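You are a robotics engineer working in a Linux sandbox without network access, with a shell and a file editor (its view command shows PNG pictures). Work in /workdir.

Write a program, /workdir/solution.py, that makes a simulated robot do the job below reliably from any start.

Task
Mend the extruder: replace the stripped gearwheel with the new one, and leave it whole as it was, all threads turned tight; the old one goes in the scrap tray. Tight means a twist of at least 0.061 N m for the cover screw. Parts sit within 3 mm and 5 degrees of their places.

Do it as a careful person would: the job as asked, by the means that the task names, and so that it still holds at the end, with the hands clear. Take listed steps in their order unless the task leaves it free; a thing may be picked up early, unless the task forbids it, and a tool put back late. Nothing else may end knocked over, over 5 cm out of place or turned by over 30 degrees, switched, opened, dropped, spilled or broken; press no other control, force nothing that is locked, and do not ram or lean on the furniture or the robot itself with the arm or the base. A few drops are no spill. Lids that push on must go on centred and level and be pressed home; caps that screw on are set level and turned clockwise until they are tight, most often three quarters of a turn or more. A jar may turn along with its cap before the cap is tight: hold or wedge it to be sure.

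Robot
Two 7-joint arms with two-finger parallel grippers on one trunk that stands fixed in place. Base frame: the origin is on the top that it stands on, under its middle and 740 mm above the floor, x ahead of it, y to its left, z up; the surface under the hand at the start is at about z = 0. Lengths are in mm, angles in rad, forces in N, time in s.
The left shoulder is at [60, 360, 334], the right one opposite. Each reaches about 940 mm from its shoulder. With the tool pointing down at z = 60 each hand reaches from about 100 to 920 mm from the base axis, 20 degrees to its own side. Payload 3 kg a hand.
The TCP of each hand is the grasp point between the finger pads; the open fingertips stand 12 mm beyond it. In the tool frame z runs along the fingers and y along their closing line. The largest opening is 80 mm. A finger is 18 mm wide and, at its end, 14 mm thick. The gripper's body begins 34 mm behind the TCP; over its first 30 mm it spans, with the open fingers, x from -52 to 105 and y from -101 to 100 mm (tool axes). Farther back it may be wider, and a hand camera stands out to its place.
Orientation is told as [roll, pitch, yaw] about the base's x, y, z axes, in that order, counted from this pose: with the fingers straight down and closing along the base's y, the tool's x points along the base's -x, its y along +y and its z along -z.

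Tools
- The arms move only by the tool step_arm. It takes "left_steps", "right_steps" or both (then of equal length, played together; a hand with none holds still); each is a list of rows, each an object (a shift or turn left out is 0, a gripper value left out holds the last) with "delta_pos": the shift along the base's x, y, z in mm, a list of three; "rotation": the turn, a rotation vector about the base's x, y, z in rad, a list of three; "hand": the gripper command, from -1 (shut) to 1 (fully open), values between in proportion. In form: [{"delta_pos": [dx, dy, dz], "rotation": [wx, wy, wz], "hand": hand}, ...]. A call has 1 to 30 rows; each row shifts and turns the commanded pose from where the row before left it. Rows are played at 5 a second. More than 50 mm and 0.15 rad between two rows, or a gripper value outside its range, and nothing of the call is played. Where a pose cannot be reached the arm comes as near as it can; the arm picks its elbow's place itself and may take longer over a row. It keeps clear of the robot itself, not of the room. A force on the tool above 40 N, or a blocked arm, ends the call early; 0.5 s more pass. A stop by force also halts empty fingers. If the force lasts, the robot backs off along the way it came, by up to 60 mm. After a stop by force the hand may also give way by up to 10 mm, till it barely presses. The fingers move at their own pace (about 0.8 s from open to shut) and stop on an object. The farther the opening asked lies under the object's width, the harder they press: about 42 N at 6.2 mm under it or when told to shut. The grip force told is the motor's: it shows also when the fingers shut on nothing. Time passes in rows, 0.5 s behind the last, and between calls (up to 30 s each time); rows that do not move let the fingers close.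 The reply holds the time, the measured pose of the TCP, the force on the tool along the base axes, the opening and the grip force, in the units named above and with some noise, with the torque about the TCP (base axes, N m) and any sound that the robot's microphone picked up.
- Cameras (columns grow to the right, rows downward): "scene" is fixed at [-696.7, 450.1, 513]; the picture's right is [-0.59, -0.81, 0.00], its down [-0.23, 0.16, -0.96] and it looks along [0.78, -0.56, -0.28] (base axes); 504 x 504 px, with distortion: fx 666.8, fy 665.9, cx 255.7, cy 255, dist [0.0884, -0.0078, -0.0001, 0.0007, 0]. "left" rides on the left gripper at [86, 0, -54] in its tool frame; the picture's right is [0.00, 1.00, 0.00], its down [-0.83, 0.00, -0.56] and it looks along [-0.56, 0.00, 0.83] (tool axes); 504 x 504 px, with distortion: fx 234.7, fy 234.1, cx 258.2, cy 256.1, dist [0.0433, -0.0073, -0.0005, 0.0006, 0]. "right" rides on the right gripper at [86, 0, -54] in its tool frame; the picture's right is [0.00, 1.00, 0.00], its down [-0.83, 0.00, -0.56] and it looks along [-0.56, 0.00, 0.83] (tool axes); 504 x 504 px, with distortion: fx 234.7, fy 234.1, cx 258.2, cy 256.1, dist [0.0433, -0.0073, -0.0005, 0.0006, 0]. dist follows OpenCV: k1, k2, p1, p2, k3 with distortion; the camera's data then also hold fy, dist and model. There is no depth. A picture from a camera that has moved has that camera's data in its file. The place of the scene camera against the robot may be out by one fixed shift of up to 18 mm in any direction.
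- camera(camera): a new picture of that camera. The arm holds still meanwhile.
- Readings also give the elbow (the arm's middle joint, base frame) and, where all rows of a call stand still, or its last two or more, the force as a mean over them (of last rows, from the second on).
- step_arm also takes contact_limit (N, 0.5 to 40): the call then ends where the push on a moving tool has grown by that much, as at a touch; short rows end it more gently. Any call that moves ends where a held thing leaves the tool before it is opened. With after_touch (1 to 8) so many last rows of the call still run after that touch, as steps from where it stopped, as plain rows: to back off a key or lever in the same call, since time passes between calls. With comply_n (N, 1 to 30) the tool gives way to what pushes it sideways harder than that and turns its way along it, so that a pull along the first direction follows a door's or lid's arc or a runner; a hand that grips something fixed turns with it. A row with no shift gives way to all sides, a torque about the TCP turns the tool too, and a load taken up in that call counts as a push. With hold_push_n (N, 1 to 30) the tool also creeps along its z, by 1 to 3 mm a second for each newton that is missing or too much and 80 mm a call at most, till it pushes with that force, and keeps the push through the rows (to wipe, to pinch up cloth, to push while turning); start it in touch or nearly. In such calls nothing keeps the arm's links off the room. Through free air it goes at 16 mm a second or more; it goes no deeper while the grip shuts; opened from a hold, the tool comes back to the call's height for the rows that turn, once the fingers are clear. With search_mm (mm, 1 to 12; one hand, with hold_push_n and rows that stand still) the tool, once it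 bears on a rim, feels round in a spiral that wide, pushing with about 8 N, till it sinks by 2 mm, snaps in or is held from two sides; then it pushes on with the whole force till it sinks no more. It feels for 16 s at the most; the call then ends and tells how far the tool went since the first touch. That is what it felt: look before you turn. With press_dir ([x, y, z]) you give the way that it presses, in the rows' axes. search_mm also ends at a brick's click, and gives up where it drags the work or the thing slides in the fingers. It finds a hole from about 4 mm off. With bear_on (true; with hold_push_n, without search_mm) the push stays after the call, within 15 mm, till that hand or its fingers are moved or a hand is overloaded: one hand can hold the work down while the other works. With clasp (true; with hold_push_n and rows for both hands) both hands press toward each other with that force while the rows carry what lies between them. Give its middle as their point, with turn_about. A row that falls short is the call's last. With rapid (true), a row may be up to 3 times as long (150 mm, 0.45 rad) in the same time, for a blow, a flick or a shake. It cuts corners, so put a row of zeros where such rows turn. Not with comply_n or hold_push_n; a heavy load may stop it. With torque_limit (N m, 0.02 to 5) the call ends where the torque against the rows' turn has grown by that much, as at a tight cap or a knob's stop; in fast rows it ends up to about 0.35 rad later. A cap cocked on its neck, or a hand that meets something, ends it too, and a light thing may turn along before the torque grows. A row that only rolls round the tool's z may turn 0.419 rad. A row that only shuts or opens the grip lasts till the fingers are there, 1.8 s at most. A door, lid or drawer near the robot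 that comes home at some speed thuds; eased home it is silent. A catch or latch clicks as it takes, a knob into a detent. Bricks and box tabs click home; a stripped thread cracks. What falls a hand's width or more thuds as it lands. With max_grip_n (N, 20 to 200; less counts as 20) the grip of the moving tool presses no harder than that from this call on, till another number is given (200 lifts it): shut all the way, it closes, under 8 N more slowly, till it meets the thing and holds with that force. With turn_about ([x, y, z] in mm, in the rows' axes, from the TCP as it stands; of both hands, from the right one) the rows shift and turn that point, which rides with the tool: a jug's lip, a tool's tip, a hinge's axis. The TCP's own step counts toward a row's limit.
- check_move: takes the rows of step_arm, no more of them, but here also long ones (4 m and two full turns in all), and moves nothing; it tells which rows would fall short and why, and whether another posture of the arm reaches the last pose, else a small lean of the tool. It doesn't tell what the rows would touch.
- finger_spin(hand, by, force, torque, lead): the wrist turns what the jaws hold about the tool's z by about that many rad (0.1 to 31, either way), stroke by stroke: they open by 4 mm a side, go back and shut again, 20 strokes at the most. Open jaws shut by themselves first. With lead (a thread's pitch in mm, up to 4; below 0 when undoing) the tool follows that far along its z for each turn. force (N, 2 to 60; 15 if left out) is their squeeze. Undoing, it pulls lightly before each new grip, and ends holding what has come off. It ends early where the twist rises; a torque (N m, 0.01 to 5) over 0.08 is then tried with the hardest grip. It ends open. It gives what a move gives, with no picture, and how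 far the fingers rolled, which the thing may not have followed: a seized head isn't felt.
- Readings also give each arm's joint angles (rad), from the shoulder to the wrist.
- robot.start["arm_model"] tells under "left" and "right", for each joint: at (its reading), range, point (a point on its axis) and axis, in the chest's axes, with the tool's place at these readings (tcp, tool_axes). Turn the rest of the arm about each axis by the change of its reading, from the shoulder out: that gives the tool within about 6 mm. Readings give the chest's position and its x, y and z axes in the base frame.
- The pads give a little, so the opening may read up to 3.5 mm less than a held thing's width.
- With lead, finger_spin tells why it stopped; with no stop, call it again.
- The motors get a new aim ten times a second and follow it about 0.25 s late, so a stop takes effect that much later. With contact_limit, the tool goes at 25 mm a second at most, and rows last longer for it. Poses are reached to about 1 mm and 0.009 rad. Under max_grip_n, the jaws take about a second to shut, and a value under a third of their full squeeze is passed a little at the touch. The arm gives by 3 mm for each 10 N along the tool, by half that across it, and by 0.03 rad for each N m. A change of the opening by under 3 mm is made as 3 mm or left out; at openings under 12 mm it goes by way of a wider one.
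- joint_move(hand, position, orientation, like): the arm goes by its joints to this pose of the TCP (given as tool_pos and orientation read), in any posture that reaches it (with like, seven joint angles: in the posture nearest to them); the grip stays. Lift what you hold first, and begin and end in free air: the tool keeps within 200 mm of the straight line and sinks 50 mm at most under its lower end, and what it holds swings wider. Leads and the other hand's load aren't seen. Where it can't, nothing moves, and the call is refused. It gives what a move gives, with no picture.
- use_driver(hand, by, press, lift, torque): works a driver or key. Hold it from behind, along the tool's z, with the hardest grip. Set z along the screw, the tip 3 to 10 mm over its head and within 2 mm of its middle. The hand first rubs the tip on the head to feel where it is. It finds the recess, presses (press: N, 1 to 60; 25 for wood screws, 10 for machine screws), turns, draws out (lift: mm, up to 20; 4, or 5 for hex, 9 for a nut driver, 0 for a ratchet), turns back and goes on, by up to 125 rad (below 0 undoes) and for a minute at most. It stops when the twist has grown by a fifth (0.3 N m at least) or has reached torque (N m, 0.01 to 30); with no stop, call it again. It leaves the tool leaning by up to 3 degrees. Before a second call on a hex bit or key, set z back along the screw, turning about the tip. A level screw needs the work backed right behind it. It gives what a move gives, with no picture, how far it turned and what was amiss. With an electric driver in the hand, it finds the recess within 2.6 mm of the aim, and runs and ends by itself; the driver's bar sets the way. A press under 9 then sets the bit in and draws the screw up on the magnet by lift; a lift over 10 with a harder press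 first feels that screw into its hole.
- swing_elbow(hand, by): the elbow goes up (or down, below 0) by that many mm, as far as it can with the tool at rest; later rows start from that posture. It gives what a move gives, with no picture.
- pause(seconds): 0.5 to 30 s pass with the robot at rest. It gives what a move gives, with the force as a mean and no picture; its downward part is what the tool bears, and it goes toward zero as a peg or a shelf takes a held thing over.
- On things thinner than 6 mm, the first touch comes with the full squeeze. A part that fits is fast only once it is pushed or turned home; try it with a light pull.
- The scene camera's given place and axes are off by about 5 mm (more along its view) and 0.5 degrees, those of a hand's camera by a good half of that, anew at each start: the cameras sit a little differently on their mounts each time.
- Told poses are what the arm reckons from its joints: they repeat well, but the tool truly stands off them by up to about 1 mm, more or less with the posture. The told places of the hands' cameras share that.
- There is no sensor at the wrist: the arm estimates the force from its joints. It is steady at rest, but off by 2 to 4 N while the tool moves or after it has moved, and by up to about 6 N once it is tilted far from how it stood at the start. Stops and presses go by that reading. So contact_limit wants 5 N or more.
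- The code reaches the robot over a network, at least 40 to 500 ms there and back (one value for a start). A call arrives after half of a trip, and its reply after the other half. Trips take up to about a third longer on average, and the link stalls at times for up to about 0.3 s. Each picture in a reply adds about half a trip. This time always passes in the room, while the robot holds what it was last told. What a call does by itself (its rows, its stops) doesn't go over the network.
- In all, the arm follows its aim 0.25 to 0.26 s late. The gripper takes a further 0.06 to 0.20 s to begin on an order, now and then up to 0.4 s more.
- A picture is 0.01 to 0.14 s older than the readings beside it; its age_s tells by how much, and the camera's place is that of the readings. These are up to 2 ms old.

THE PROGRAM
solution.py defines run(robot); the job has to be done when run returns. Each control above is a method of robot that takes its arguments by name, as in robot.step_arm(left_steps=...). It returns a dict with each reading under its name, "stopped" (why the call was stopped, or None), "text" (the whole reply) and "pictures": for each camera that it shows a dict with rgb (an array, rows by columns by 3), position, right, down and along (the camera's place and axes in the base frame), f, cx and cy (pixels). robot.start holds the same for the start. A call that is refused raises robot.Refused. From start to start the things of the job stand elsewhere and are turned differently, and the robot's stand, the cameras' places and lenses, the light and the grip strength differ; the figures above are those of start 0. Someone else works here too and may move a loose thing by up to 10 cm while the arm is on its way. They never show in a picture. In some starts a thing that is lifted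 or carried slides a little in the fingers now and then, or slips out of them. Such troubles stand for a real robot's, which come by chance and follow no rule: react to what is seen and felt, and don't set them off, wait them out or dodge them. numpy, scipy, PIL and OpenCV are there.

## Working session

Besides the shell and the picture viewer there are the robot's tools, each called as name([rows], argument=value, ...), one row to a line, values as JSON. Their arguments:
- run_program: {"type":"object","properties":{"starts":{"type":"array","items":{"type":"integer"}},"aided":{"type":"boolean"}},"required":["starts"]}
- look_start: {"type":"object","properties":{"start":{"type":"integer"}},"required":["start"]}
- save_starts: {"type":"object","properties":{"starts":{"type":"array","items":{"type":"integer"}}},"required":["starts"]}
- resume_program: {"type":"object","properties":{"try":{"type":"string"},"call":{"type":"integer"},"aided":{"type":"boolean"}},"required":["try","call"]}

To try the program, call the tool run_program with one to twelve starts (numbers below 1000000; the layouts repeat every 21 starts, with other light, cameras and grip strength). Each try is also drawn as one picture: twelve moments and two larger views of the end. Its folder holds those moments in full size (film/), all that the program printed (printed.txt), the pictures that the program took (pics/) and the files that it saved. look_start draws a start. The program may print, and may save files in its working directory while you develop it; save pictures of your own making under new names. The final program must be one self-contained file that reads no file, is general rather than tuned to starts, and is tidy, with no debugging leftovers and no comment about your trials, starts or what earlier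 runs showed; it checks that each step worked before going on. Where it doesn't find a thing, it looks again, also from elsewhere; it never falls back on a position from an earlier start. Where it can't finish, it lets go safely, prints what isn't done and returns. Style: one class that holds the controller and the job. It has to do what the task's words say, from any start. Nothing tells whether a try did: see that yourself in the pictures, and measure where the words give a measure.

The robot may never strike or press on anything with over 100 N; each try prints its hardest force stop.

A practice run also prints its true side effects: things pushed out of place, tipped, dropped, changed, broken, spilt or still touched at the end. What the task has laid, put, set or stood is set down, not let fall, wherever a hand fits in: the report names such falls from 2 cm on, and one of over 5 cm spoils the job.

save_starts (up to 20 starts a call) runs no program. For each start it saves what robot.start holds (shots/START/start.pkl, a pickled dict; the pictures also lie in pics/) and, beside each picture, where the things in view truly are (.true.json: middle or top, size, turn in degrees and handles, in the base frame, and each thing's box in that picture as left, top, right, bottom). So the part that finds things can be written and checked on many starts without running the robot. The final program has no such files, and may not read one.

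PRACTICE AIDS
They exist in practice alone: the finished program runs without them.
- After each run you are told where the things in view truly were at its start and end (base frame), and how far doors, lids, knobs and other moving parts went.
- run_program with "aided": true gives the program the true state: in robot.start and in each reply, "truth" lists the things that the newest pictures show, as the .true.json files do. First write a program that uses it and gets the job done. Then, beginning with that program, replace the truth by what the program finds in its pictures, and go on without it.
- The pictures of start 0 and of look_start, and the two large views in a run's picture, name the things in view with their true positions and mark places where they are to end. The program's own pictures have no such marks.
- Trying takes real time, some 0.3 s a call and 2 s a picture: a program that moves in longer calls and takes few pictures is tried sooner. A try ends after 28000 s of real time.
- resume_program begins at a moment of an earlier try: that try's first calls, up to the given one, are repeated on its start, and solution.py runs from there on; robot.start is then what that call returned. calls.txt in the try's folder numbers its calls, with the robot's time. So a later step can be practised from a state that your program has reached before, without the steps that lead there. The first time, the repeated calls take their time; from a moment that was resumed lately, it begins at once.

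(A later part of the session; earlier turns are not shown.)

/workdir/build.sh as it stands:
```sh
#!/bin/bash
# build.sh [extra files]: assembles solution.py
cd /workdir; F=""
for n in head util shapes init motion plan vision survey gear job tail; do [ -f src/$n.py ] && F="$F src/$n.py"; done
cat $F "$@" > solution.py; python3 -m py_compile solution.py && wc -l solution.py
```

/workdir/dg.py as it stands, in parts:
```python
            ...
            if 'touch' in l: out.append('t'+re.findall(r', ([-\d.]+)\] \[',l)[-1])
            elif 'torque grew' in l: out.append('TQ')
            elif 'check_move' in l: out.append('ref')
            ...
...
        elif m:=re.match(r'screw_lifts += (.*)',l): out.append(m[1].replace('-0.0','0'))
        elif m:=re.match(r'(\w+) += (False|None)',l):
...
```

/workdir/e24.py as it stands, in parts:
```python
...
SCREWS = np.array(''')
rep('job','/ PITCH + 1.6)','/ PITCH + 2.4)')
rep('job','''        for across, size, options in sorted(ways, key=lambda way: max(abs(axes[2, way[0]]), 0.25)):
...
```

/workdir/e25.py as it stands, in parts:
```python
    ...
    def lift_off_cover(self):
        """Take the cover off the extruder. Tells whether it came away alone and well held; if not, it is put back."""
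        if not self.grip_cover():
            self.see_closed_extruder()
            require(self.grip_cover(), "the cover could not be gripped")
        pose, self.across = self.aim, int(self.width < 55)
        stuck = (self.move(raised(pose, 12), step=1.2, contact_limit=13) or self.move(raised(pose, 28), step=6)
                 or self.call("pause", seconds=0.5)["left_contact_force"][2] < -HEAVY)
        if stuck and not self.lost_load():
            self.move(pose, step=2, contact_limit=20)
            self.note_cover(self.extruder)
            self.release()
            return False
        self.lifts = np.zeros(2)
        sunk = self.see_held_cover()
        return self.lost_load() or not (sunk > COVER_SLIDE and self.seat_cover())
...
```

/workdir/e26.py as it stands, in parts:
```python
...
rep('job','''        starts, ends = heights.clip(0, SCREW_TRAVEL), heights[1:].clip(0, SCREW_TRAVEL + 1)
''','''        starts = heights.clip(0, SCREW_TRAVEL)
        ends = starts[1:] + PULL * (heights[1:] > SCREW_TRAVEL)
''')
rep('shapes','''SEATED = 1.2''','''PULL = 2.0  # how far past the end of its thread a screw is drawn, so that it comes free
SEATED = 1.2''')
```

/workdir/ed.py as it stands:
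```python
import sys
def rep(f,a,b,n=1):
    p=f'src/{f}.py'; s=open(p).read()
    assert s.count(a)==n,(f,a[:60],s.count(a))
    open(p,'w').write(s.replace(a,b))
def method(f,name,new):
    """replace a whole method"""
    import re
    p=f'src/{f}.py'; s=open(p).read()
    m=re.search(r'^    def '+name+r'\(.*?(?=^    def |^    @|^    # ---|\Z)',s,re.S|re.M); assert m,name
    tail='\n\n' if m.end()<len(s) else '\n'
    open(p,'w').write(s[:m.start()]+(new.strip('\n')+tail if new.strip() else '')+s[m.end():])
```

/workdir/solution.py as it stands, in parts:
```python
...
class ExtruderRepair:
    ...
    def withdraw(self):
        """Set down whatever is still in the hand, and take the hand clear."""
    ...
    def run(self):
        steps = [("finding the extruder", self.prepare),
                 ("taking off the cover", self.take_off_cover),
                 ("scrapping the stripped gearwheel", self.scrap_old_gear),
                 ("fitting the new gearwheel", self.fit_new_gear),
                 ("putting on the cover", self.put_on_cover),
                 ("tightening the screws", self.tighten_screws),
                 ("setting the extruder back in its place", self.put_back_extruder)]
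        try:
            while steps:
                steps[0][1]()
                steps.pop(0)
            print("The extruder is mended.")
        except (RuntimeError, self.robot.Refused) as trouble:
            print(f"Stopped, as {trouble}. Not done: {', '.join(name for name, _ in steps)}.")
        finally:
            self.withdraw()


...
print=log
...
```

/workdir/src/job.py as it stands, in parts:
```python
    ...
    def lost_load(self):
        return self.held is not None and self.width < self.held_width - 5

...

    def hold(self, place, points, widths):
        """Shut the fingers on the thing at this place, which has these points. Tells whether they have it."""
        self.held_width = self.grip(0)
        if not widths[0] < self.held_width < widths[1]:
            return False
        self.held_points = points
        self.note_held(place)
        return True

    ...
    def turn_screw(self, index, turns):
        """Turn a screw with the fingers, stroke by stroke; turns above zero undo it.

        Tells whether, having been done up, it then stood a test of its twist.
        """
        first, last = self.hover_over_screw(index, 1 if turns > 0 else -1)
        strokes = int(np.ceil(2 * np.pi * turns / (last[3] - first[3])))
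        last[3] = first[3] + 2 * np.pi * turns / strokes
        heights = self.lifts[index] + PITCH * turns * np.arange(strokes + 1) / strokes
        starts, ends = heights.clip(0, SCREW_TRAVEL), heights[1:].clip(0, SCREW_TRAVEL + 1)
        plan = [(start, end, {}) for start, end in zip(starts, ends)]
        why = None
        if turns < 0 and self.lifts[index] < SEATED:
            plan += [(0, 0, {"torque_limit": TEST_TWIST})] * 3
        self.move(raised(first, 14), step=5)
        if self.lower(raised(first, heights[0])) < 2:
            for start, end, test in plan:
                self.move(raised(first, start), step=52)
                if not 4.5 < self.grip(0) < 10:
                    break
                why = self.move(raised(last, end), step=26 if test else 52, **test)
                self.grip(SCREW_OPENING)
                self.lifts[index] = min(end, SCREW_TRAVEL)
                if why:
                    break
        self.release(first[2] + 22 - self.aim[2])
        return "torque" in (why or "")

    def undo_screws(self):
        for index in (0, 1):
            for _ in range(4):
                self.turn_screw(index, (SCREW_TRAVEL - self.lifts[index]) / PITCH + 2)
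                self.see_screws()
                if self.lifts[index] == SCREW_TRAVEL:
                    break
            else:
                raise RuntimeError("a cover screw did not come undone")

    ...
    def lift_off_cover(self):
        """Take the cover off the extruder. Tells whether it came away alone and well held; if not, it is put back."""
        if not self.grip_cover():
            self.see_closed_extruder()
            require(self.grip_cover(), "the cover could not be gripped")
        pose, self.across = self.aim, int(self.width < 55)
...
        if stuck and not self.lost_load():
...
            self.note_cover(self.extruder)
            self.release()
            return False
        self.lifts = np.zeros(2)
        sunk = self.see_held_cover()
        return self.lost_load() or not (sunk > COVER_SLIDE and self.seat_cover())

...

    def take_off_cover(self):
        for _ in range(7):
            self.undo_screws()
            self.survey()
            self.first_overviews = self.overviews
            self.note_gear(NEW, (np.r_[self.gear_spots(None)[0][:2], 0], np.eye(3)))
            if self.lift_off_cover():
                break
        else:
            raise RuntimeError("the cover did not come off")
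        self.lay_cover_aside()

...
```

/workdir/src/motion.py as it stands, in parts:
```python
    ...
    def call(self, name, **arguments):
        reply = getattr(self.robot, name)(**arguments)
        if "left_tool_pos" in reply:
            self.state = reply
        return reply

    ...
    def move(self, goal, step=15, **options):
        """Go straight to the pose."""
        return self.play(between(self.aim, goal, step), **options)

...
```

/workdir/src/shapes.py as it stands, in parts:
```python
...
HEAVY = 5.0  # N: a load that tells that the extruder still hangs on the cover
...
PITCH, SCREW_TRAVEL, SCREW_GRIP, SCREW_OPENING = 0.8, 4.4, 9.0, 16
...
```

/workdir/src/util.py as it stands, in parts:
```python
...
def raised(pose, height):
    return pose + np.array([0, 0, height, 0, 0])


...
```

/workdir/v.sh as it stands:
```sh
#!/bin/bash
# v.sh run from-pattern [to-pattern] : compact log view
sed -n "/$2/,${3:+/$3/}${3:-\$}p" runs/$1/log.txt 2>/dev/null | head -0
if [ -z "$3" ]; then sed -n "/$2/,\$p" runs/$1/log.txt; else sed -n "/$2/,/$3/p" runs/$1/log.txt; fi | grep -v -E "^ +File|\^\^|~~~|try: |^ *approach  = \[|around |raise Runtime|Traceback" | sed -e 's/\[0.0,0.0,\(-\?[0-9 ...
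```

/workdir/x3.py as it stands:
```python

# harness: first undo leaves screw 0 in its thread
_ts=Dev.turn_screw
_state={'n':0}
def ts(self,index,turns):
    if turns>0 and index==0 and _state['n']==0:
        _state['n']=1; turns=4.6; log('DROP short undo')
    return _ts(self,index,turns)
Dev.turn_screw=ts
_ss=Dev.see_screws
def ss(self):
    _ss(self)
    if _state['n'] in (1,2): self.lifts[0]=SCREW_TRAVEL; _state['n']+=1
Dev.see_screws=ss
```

```bash
cd /workdir; cat > e27.py <<'E'
from ed import *
rep('job','''        starts = heights.clip(0, SCREW_TRAVEL)
        ends = starts[1:] + PULL * (heights[1:] > SCREW_TRAVEL)
''','''        starts, ends = heights.clip(0, SCREW_TRAVEL), heights[1:].clip(0, SCREW_TRAVEL + 1)
''')
rep('shapes','''PULL = 2.0  # how far past the end of its thread a screw is drawn, so that it comes free
''','')
rep('job','/ PITCH + 2.4)','/ PITCH + 2)')
rep('job','''        stuck = (self.move(raised(pose, 12), step=1.2, contact_limit=13) or self.move(raised(pose, 28), step=6)
                 or self.call("pause", seconds=0.5)["left_contact_force"][2] < -HEAVY)
        if stuck and not self.lost_load():
            self.move(pose, step=2, contact_limit=20)
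''','''        stuck = any(self.move(raised(pose, height), step=step, contact_limit=13) or self.load_weight() > HEAVY
                    for height, step in ((12, 1.2), (28, 5)))
        if stuck and not self.lost_load():
            self.move(pose, step=1.2, contact_limit=25)
''')
rep('job','''    def hold(self, place''','''    def load_weight(self):
        return -self.call("pause", seconds=0.5)["left_contact_force"][2]

    def hold(self, place''')
rep('job','''    def take_off_cover(self):
        for _ in range(4):''','''    def take_off_cover(self):
        for _ in range(7):''')
E
python3 e27.py; sed -i "s/^for n in 'lower see_held_cover'.split/for n in 'lower see_held_cover load_weight see_held_gear'.split/" dev.py; sed -i "s/            elif 'torque grew'/            elif 'torque grew'/" dg.py; python3 - <<'E'
s=open('/workdir/dg.py').read()
s=s.replace("        elif m:=re.match(r'screw_lifts","        elif m:=re.match(r'load_weight .*= (\\S+)',l): out.append('W'+m[1])\n        elif re.match(r'see_held_gear',l):\n            if 'True' in l: out.append('SLID')\n        elif m:=re.match(r'screw_lifts")
open('/workdir/dg.py','w').write(s)
E
./build.sh dev.py x3.py; python3 -c "import solution"; awk 'length>120' src/*.py
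```

```text
1786 solution.py
```

run_program(starts=[93,94,149,95], aided=true)

```text
start 93: the program ran to its end; ended at 803 s after 462 calls; force stops 0; side effects: none; picture: runs/046_start93/film.png
truly, at the start (base frame, mm): gearwheel middle [282.0, -164.0, 16.0], turned -180.0 degrees; extruder cover middle [203.0, -155.0, 70.0], turned -90.0 degrees; cover screw middle [203.0, -128.0, 75.0], turned -90.0 degrees; cover screw middle [203.0, -182.0, 75.0], turned -90.0 degrees; stripped gearwheel middle [203.0, -160.0, 62.0], turned -90.0 degrees; scrap top [198.0, -5.0, 4.0], turned -90.0 degrees; red hex driver middle [229.0, -364.0, 78.0], turned -85.0 degrees; extruder leaflet middle [421.0, -198.0, 133.0], turned -90.0 degrees; mailer leaflet middle [504.0, -710.0, 133.0], turned -90.0 degrees; blue hex driver middle [313.0, 140.0, 83.0], turned -90.0 degrees; brown mailer left lid wing middle [226.0, -602.0, 2.0], turned to 0.0 degrees (shut 90.0, open 0.0); purple knob middle [175.0, -501.0, 10.0], turned -75.0 degrees; brown mailer tuck flap middle [310.0, -710.0, 2.0], turned to -0.0 degrees (shut 90.0, open 0.0); brown mailer left back ear middle [134.0, -588.0, 2.0], turned to 0.0 degrees (shut 90.0, open 0.0); brown mailer lid middle [225.0, -710.0, 2.0], turned to -0.0 degrees (shut 90.0, open 0.0); tool stand middle [192.0, -321.0, 23.0], turned -85.0 degrees
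truly, at the end (base frame, mm): gearwheel middle [203.0, -159.0, 62.0], turned 90.0 degrees; extruder cover middle [203.0, -154.0, 70.0], turned -90.0 degrees; cover screw middle [203.0, -127.0, 75.0], turned -138.0 degrees; cover screw middle [203.0, -181.0, 75.0], turned 13.0 degrees; stripped gearwheel middle [198.0, -6.0, 20.0], turned 115.0 degrees; scrap top [198.0, -5.0, 4.0], turned -90.0 degrees; blue hex driver middle [313.0, 140.0, 83.0], turned -90.0 degrees; extruder body middle [203.0, -154.0, 37.0], turned -90.0 degrees; extruder leaflet middle [421.0, -198.0, 133.0], turned -90.0 degrees; scrap tray middle [198.0, -5.0, 13.0], turned -90.0 degrees; fan grille middle [208.0, 155.0, 16.0], turned -90.0 degrees; red hex driver middle [229.0, -364.0, 78.0], turned -85.0 degrees; brown mailer right inner wall middle [45.0, -902.0, 2.0], turned to 0.0 degrees (shut 90.0, open 0.0); brown mailer right wall top middle [45.0, -870.0, 2.0], turned to 0.0 degrees (shut 90.0, open 0.0); tool stand middle [192.0, -321.0, 23.0], turned -85.0 degrees; blue pulley middle [175.0, -918.0, 10.0], turned -90.0 degrees
truly, parts that move: brown mailer left lid wing turns from 90 (shut) to 0 (open) degrees: 0 at the start, 0 to 0 on the way, 0 at the end; brown mailer tuck flap turns from 90 (shut) to 0 (open) degrees: -0 at the start, -0 to -0 on the way, -0 at the end; brown mailer left back ear turns from 90 (shut) to 0 (open) degrees: 0 at the start, 0 to 0 on the way, 0 at the end; brown mailer lid turns from 90 (shut) to 0 (open) degrees: -0 at the start, -0 to -0 on the way, -0 at the end; light switch rocker turns from -7 (shut) to 7 (open) degrees: 7 at the start, 7 to 7 on the way, 7 at the end; brown mailer left inner wall turns from 90 (shut) to 0 (open) degrees: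 0 at the start, 0 to 0 on the way, 0 at the end; brown mailer left wall top turns from 90 (shut) to 0 (open) degrees: 0 at the start, 0 to 0 on the way, 0 at the end; brown mailer left outer wall turns from 90 (shut) to 0 (open) degrees: 0 at the start, 0 to 0 on the way, 0 at the end

start 94: the program ran to its end; ended at 784 s after 455 calls; force stops 0; side effects: none; picture: runs/046_start94/film.png
truly, at the start (base frame, mm): gearwheel middle [119.0, -107.0, 16.0], turned -108.0 degrees; extruder cover middle [253.0, -205.0, 70.0], turned -90.0 degrees; cover screw middle [253.0, -232.0, 75.0], turned -90.0 degrees; stripped gearwheel middle [253.0, -210.0, 62.0], turned -90.0 degrees; scrap top [248.0, -55.0, 4.0], turned -90.0 degrees; red hex driver middle [238.0, -429.0, 78.0], turned -101.0 degrees; extruder leaflet middle [475.0, -227.0, 133.0], turned -101.0 degrees; tool stand middle [214.0, -378.0, 23.0], turned -101.0 degrees; blue hex driver middle [363.0, 90.0, 83.0], turned -90.0 degrees; purple knob middle [225.0, -551.0, 10.0], turned -75.0 degrees; extruder body middle [253.0, -205.0, 37.0], turned -90.0 degrees; brown mailer left lid wing middle [276.0, -652.0, 2.0], turned to 0.0 degrees (shut 90.0, open 0.0); brown mailer left back ear middle [184.0, -638.0, 2.0], turned to 0.0 degrees (shut 90.0, open 0.0); print head leaflet middle [532.0, 335.0, 133.0], turned -90.0 degrees; mailer leaflet middle [554.0, -760.0, 133.0], turned -90.0 degrees
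truly, at the end (base frame, mm): gearwheel middle [253.0, -211.0, 62.0], turned -118.0 degrees; extruder cover middle [253.0, -205.0, 70.0], turned -90.0 degrees; cover screw middle [253.0, -178.0, 75.0], turned -71.0 degrees; cover screw middle [253.0, -232.0, 75.0], turned 167.0 degrees; stripped gearwheel middle [249.0, -55.0, 20.0], turned 114.0 degrees; scrap top [248.0, -55.0, 4.0], turned -90.0 degrees; scrap tray middle [248.0, -55.0, 13.0], turned -90.0 degrees; extruder body middle [253.0, -205.0, 37.0], turned -90.0 degrees; fan grille middle [258.0, 105.0, 16.0], turned -90.0 degrees; extruder leaflet middle [475.0, -227.0, 133.0], turned -101.0 degrees; front cowl middle [345.0, 205.0, 15.0], turned -90.0 degrees; red hex driver middle [238.0, -429.0, 78.0], turned -101.0 degrees; tool stand middle [214.0, -378.0, 23.0], turned -101.0 degrees
truly, parts that move: brown mailer left lid wing turns from 90 (shut) to 0 (open) degrees: 0 at the start, 0 to 0 on the way, 0 at the end; brown mailer left back ear turns from 90 (shut) to 0 (open) degrees: 0 at the start, 0 to 0 on the way, 0 at the end; brown mailer left inner wall turns from 90 (shut) to 0 (open) degrees: 0 at the start, 0 to 0 on the way, 0 at the end; brown mailer left wall top turns from 90 (shut) to 0 (open) degrees: 0 at the start, 0 to 0 on the way, 0 at the end; brown mailer right back ear turns from 90 (shut) to 0 (open) degrees: 0 at the start, 0 to 0 on the way, 0 at the end; brown mailer right lid wing turns from 90 (shut) to 0 (open) degrees: 0 at the start, 0 to 0 on the way, 0 at the end

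start 149: the program ran to its end; ended at 1097 s after 651 calls; force stops 0; side effects: none; picture: runs/046_start149/film.png
truly, at the start (base frame, mm): gearwheel middle [339.0, -247.0, 16.0], turned 176.0 degrees; extruder cover middle [253.0, -405.0, 70.0], turned -90.0 degrees; cover screw middle [253.0, -378.0, 75.0], turned -90.0 degrees; cover screw middle [253.0, -432.0, 75.0], turned -90.0 degrees; stripped gearwheel middle [253.0, -410.0, 62.0], turned -90.0 degrees; scrap top [248.0, -255.0, 4.0], turned -90.0 degrees; blue hex driver middle [363.0, -110.0, 83.0], turned -90.0 degrees; red hex driver middle [204.0, -612.0, 78.0], turned -70.0 degrees; brown mailer left inner wall middle [95.0, -768.0, 2.0], turned to 0.0 degrees (shut 90.0, open 0.0); brown mailer left wall top middle [95.0, -800.0, 2.0], turned to 0.0 degrees (shut 90.0, open 0.0); print head leaflet middle [532.0, 135.0, 133.0], turned -90.0 degrees; brown mailer left outer wall middle [95.0, -832.0, 2.0], turned to 0.0 degrees (shut 90.0, open 0.0); brown mailer left front ear middle [6.0, -838.0, 2.0], turned to -0.0 degrees (shut 90.0, open 0.0); brown mailer left back ear middle [185.0, -838.0, 2.0], turned to 0.0 degrees (shut 90.0, open 0.0); purple knob middle [225.0, -751.0, 10.0], turned -75.0 degrees; brown mailer middle [95.0, -960.0, 2.0], turned -90.0 degrees
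truly, at the end (base frame, mm): gearwheel middle [254.0, -409.0, 62.0], turned -63.0 degrees; extruder cover middle [254.0, -404.0, 70.0], turned -90.0 degrees; cover screw middle [254.0, -377.0, 75.0], turned 118.0 degrees; cover screw middle [254.0, -431.0, 75.0], turned -148.0 degrees; stripped gearwheel middle [248.0, -255.0, 20.0], turned 113.0 degrees; scrap top [248.0, -255.0, 4.0], turned -90.0 degrees; blue hex driver middle [363.0, -110.0, 83.0], turned -90.0 degrees; fan grille middle [258.0, -95.0, 16.0], turned -90.0 degrees; scrap tray middle [248.0, -255.0, 13.0], turned -90.0 degrees; print head board middle [308.0, 135.0, 26.0], turned -90.0 degrees; print head leaflet middle [532.0, 135.0, 133.0], turned -90.0 degrees; extruder body middle [254.0, -404.0, 37.0], turned -90.0 degrees; extruder leaflet middle [475.0, -424.0, 133.0], turned -92.0 degrees
truly, parts that move: brown mailer left inner wall turns from 90 (shut) to 0 (open) degrees: 0 at the start, 0 to 0 on the way, 0 at the end; brown mailer left wall top turns from 90 (shut) to 0 (open) degrees: 0 at the start, 0 to 0 on the way, 0 at the end; brown mailer left outer wall turns from 90 (shut) to 0 (open) degrees: 0 at the start, 0 to 0 on the way, 0 at the end; brown mailer left front ear turns from 90 (shut) to 0 (open) degrees: -0 at the start, -0 to -0 on the way, -0 at the end; brown mailer left back ear turns from 90 (shut) to 0 (open) degrees: 0 at the start, 0 to 0 on the way, 0 at the end

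start 95: the program ran to its end; ended at 816 s after 463 calls; force stops 0; side effects: none; picture: runs/046_start95/film.png
truly, at the start (base frame, mm): gearwheel middle [279.0, -309.0, 16.0], turned 27.0 degrees; extruder cover middle [253.0, -205.0, 70.0], turned -90.0 degrees; scrap top [248.0, -55.0, 4.0], turned -90.0 degrees; red hex driver middle [237.0, -438.0, 78.0], turned -87.0 degrees; extruder leaflet middle [475.0, -199.0, 133.0], turned -96.0 degrees; blue hex driver middle [363.0, 90.0, 83.0], turned -90.0 degrees; mailer leaflet middle [554.0, -760.0, 133.0], turned -90.0 degrees; brown mailer left lid wing middle [276.0, -652.0, 2.0], turned to 0.0 degrees (shut 90.0, open 0.0); tool stand middle [201.0, -394.0, 23.0], turned -87.0 degrees; brown mailer tuck flap middle [360.0, -760.0, 2.0], turned to -0.0 degrees (shut 90.0, open 0.0); extruder body middle [253.0, -205.0, 37.0], turned -90.0 degrees; brown mailer lid middle [275.0, -760.0, 2.0], turned to -0.0 degrees (shut 90.0, open 0.0)
truly, at the end (base frame, mm): gearwheel middle [253.0, -209.0, 62.0], turned 175.0 degrees; extruder cover middle [253.0, -204.0, 70.0], turned -90.0 degrees; cover screw middle [253.0, -177.0, 75.0], turned -131.0 degrees; cover screw middle [254.0, -231.0, 75.0], turned -26.0 degrees; stripped gearwheel middle [248.0, -55.0, 20.0], turned -93.0 degrees; scrap top [248.0, -55.0, 4.0], turned -90.0 degrees; scrap tray middle [248.0, -55.0, 13.0], turned -90.0 degrees; extruder body middle [253.0, -204.0, 37.0], turned -90.0 degrees; extruder leaflet middle [475.0, -199.0, 133.0], turned -96.0 degrees; brown mailer right inner wall middle [95.0, -952.0, 2.0], turned to 0.0 degrees (shut 90.0, open 0.0); brown mailer right wall top middle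 [95.0, -920.0, 2.0], turned to 0.0 degrees (shut 90.0, open 0.0); brown mailer right front ear middle [6.0, -882.0, 2.0], turned to -0.0 degrees (shut 90.0, open 0.0); brown mailer right outer wall middle [95.0, -887.0, 2.0], turned to 0.0 degrees (shut 90.0, open 0.0); red hex driver middle [237.0, -438.0, 78.0], turned -87.0 degrees; tool stand middle [201.0, -394.0, 23.0], turned -87.0 degrees; blue pulley middle [225.0, -968.0, 10.0], turned -90.0 degrees
truly, parts that move: brown mailer left lid wing turns from 90 (shut) to 0 (open) degrees: 0 at the start, 0 to 0 on the way, 0 at the end; brown mailer tuck flap turns from 90 (shut) to 0 (open) degrees: -0 at the start, -0 to -0 on the way, -0 at the end; brown mailer lid turns from 90 (shut) to 0 (open) degrees: -0 at the start, -0 to -0 on the way, -0 at the end; brown mailer left inner wall turns from 90 (shut) to 0 (open) degrees: 0 at the start, 0 to 0 on the way, 0 at the end; brown mailer left wall top turns from 90 (shut) to 0 (open) degrees: 0 at the start, 0 to 0 on the way, 0 at the end; brown mailer left back ear turns from 90 (shut) to 0 (open) degrees: 0 at the start, 0 to 0 on the way, 0 at the end; brown mailer left outer wall turns from 90 (shut) to 0 (open) degrees: 0 at the start, 0 to 0 on the way, 0 at the end; brown mailer front wall turns from 90 (shut) to 0 (open) degrees: 0 at the start, 0 to 0 on the way, 0 at the end
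```

```bash
cd /workdir; python3 dg.py 046 | sed -E 's/ weak[0-9.]+//g; s/(ref )+/ref /g; s/ g[0-9.]+//g' | cut -c1-700
```

```text
046_start149 survey survey shift_extruder gripC approach=None survey 
  take_off_cover@124 DROP short undo ts(0 4.60) ref [3.6,0.2] ts(1 7.25) [4.1,4.8] survey lift_offC gripC approach=None W8.30 lift_off_cover=False ts(0 2.00) [4.2,4.1] ts(1 2.00) [5.4,5.2] survey lift_offC gripC W1.00 W0.80 set_aside t13.0 
  scrap_old_gear@493 find grip put_in_tray ref t25.7 find 
  fit_new_gear@548 find grip insert feel_home t74.8 t73.6 t74.8 t74.7 t74.9 t74.4 t75.0 t74.1 t75.1 t74.7 feel_home=False insert_gear=False set_aside SLID t21.6 find grip insert feel_home t74.7 t68.1 t68.1 find 
  put_on_cover@724 pick_upC findC seeC gripC seatC feel_home t78.5 t78.4 t76.3 t76.2 
  tighten_screws@770 ts(0 -6.50) ref [0,4.1] ts(1 -6.50) [-0.1,-0.2] ts(1 -1.00) TQ ts(0 -1.00) TQ [-0.1,-0.3] shift_extruder gripC The extruder is mended. 
  withdraw@1092 END 651 1096.5
046_start93 survey 
  take_off_cover@40 DROP short undo ts(0 4.60) [3.7,0.5] ts(1 6.88) [4.1,4.7] survey lift_offC gripC W8.80 lift_off_cover=False ts(0 2.00) [4.5,4.7] ts(1 2.00) [4.0,4.5] survey lift_offC gripC W2.00 W0.70 set_aside t13.0 
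  scrap_old_gear@361 find grip put_in_tray t24.3 find 
  fit_new_gear@423 find grip insert feel_home t74.6 t67.9 t67.9 find 
  put_on_cover@500 pick_upC findC seeC gripC seatC feel_home t76.1 t75.9 
  tighten_screws@543 ts(0 -6.50) [0.4,4.5] ts(1 -6.50) [0.3,0.4] ts(1 -1.50) TQ ts(0 -1.37) TQ [0,0.2] shift_extruder gripC The extruder is mended. 
  withdraw@800 END 462 803.1
046_start94 survey 
  take_off_cover@41 DROP short undo ts(0 4.60) [3.6,0.4] ts(1 7.00) [3.8,4.3] survey lift_offC gripC W7.20 lift_off_cover=False ts(0 2.00) [4.4,5.0] ts(1 2.00) [4.4,4.8] survey lift_offC gripC W0.90 W0.80 set_aside t13.3 
  scrap_old_gear@367 find grip put_in_tray t25.1 find 
  fit_new_gear@420 find grip insert feel_home t69.1 t68.9 find 
  put_on_cover@484 pick_upC findC seeC gripC seatC feel_home t77.6 t76.0 
  tighten_screws@521 ts(0 -6.50) [0.1,4.2] ts(1 -6.50) [0.1,-0.1] ts(1 -1.00) TQ ts(0 -1.12) TQ [0,0.4] shift_extruder gripC The extruder is mended. 
  withdraw@780 END 455 783.5
046_start95 survey 
  take_off_cover@40 DROP short undo ts(0 4.60) [3.8,0.5] ts(1 6.88) [4.2,4.7] survey lift_offC gripC W7.30 lift_off_cover=False ts(0 2.00) [4.6,4.8] ts(1 2.00) [4.9,4.8] survey lift_offC gripC W-0.10 W-0.40 set_aside t13.5 
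  scrap_old_gear@357 find grip put_in_tray t24.6 find 
  fit_new_gear@405 find grip insert feel_home t67.4 t67.4 find 
  put_on_cover@482 survey pick_upC findC seeC gripC seatC feel_home t75.7 t75.7 
  tighten_screws@560 ts(0 -6.50) [0.2,4.5] ts(1 -6.50) [0.3,0] ts(1 -1.00) TQ ts(0 -1.37) TQ [0.5,0.6] shift_extruder gripC The extruder is mended. 
  withdraw@813 END 463 816.2
```

```bash
cd /workdir; W=200 ./v.sh 046_start149 '> fit_new_gear' '> put_on_cover' | grep -v "^fit_gear\|^lower\|^brown" | head -64
```

```text
> fit_new_gear t=548.9 
pic47 t=553.6 [252.2,-366.4,110.2,-4.19,0] w=37.3
fit = (<[257.4,-375.1,78.3] -89.0> [0.67]) 
> find_gear t=553.6 (new gearwheel)
pic48 t=557.8 [301.2,-227.6,52.8,-3.58,0.6] w=37.3
pic49 t=561.7 [329.7,-240.3,69.2,-3.79,0] w=37.3
> grip_gear t=561.7 
pic50 t=576.3 [339.1,-246.6,48.8,-0.09,0] w=37.3
hold = True 
pic51 t=581.9 [338.5,-247.0,20.7,-0.09,0] w=24.4
sight_held_gear = [-1.12,9.23,-0.03] 
grip_gear = True cpu 6
> insert_gear t=585.7 
pic52 t=589.9 [257.3,-380.1,104.3,-1.17,0] w=24.4 new[258,-380,99]y114t1
fit = (<[258.2,-376.3,78.3] -89.1> [0.8]) 
pic53 t=589.9 [257.3,-380.1,104.3,-1.17,0] w=24.4
sight_held_gear = [-2.79,9.93,-0.02] 
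see_held_gear () = False 
> feel_home t=592.2 
! t=596.4 step_arm {'stopped': "stopped in row 7 (left hand): touch"} [258.6, -381.5, 74.8] [1.1, 1.6, 1.3]
! t=600.4 step_arm {'stopped': "stopped in row 7 (left hand): touch"} [257.3, -380.6, 73.6] [0.6, 0.5, 0.3]
! t=604.2 step_arm {'stopped': "stopped in row 6 (left hand): touch"} [257.5, -382.2, 74.8] [1.0, 2.2, 1.4]
! t=608.4 step_arm {'stopped': "stopped in row 8 (left hand): touch"} [258.2, -380.7, 74.7] [-0.3, 0.8, 1.3]
! t=612.3 step_arm {'stopped': "stopped in row 6 (left hand): touch"} [259.2, -382.5, 74.9] [-0.2, 1.7, 1.4]
! t=616.4 step_arm {'stopped': "stopped in row 7 (left hand): touch"} [257.8, -379.8, 74.4] [-0.6, 1.7, 0]
! t=620.3 step_arm {'stopped': "stopped in row 6 (left hand): touch"} [259.7, -381.2, 75.0] [0, 0.9, 1.4]
! t=624.1 step_arm {'stopped': "stopped in row 6 (left hand): touch"} [257.0, -381.1, 74.1] [1.0, 2.5, 0.5]
! t=628.0 step_arm {'stopped': "stopped in row 7 (left hand): touch"} [257.6, -383.0, 75.1] [1.0, 1.3, 0.5]
! t=632.0 step_arm {'stopped': "stopped in row 6 (left hand): touch"} [259.2, -380.7, 74.7] [0.6, 0.1, 1.1]
feel_home = False 
insert_gear = False 
> set_aside t=634.6 
pic54 t=643.6 [157.5,-130.5,44.3,-1.54,0] w=24.4 new[157,-131,39]y97t6
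sight_held_gear = [-0.29,11.17,0.15] 
see_held_gear () = True 
! t=650.8 step_arm {'stopped': "stopped in row 16 (left hand): touch"} [157.6, -127.0, 21.6] [0.4, 0.3, 1.9]
set_aside = <[157.8,-128.9,-0.4] [0.2,-0.1,-87.7]> cpu 5
pic55 t=658.3 [263.9,-385.0,109.5,-0.99,0] w=37.6 new[159,-131,16]y96t0
fit = (<[257.8,-376.2,78.3] -89.2> [0.77]) 
> find_gear t=658.3 (new gearwheel)
pic56 t=662.9 [180.3,-164.0,52.7,-0.99,0.6] w=37.6
pic57 t=665.6 [162.8,-137.6,68.7,-0.99,0] w=37.6
> grip_gear t=665.6 
pic58 t=679.0 [158.8,-131.1,48.3,-4.79,0] w=37.6
hold = True 
pic59 t=685.1 [158.7,-131.4,21.0,-4.79,0] w=24.4
sight_held_gear = [-1.3,10.18,-0.03] 
grip_gear = True cpu 7
> insert_gear t=689.0 
pic60 t=698.1 [258.2,-380.8,104.7,-1.27,0] w=24.1 new[259,-381,98]y-63t0
fit = (<[257.7,-376.2,78.3] -89.1> [0.75]) 
pic61 t=698.1 [258.2,-380.8,104.7,-1.27,0] w=24.1
sight_held_gear = [-2.27,10.82,-0.03] 
see_held_gear () = False 
> feel_home t=700.4 
! t=704.5 step_arm {'stopped': "stopped in row 8 (left hand): touch"} [257.7, -381.2, 74.7] [-0.1, -0.2, 1.5]
! t=709.9 step_arm {'stopped': "stopped in row 14 (left hand): touch"} [257.5, -380.3, 68.1] [1.5, 0.7, 1.6]
! t=712.0 step_arm {'stopped': "stopped in row 7 (left hand): touch"} [257.6, -380.4, 68.1] [0.7, 0.6, 1.8]
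feel_home = True 
insert_gear = True 
pic62 t=717.0 [262.9,-384.8,109.8,-0.99,0] w=37.3 new[258,-381,62]y-62t0
fit = (<[257.6,-375.5,78.3] -89.2> [0.66]) 
> find_gear t=717.0 (new gearwheel)
pic63 t=721.5 [296.1,-364.1,100.9,0.42,0.6] w=37.3
```

```bash
cd /workdir; cat > e28.py <<'E'
from ed import *
rep('job','''        except (RuntimeError, self.robot.Refused) as trouble:
            print(f"Stopped, as {trouble}. Not done: {', '.join(name for name, _ in steps)}.")
        finally:
            self.withdraw()''','''        except Exception as trouble:  # whatever it is, the hand must let go and get clear
            print(f"Stopped, as {trouble}. Not done: {', '.join(name for name, _ in steps)}.")
        self.withdraw()''')
E
python3 e28.py; ./build.sh; cp -r src old/src_047; cp solution.py old/solution_047.py; python3 -c "import solution"; awk 'length>120' solution.py; tail -28 solution.py; grep -n "truth\|pickle\|open(" solution.py; python3 - <<'E'
import ast,re
s=open('/workdir/solution.py').read(); t=ast.parse(s)
names=[n.name for n in ast.walk(t) if isinstance(n,ast.FunctionDef)]+[x.id for n in t.body if isinstance(n,ast.Assign) for tg in n.targets for x in ast.walk(tg) if isinstance(x,ast.Name)]
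print('unused:',[n for n in names if len(re.findall(r'\b'+n+r'\b',s))<2])
E
```

```text
1694 solution.py
                self.set_aside((70, 60), lambda: None)
        if self.held is not None:
            if not self.lost_load():
                self.lower(raised(self.aim, 12 - self.aim[2]))
            self.release()
        if not self.travel(np.r_[OPEN_AIR, self.aim[3], 0]):
            self.move(raised(self.aim, 40), contact_limit=10)

    def run(self):
        steps = [("finding the extruder", self.prepare),
                 ("taking off the cover", self.take_off_cover),
                 ("scrapping the stripped gearwheel", self.scrap_old_gear),
                 ("fitting the new gearwheel", self.fit_new_gear),
                 ("putting on the cover", self.put_on_cover),
                 ("tightening the screws", self.tighten_screws),
                 ("setting the extruder back in its place", self.put_back_extruder)]
        try:
            while steps:
                steps[0][1]()
                steps.pop(0)
            print("The extruder is mended.")
        except Exception as trouble:  # whatever it is, the hand must let go and get clear
            print(f"Stopped, as {trouble}. Not done: {', '.join(name for name, _ in steps)}.")
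        self.withdraw()


def run(robot):
    ExtruderRepair(robot).run()
unused: ['__init__']
```

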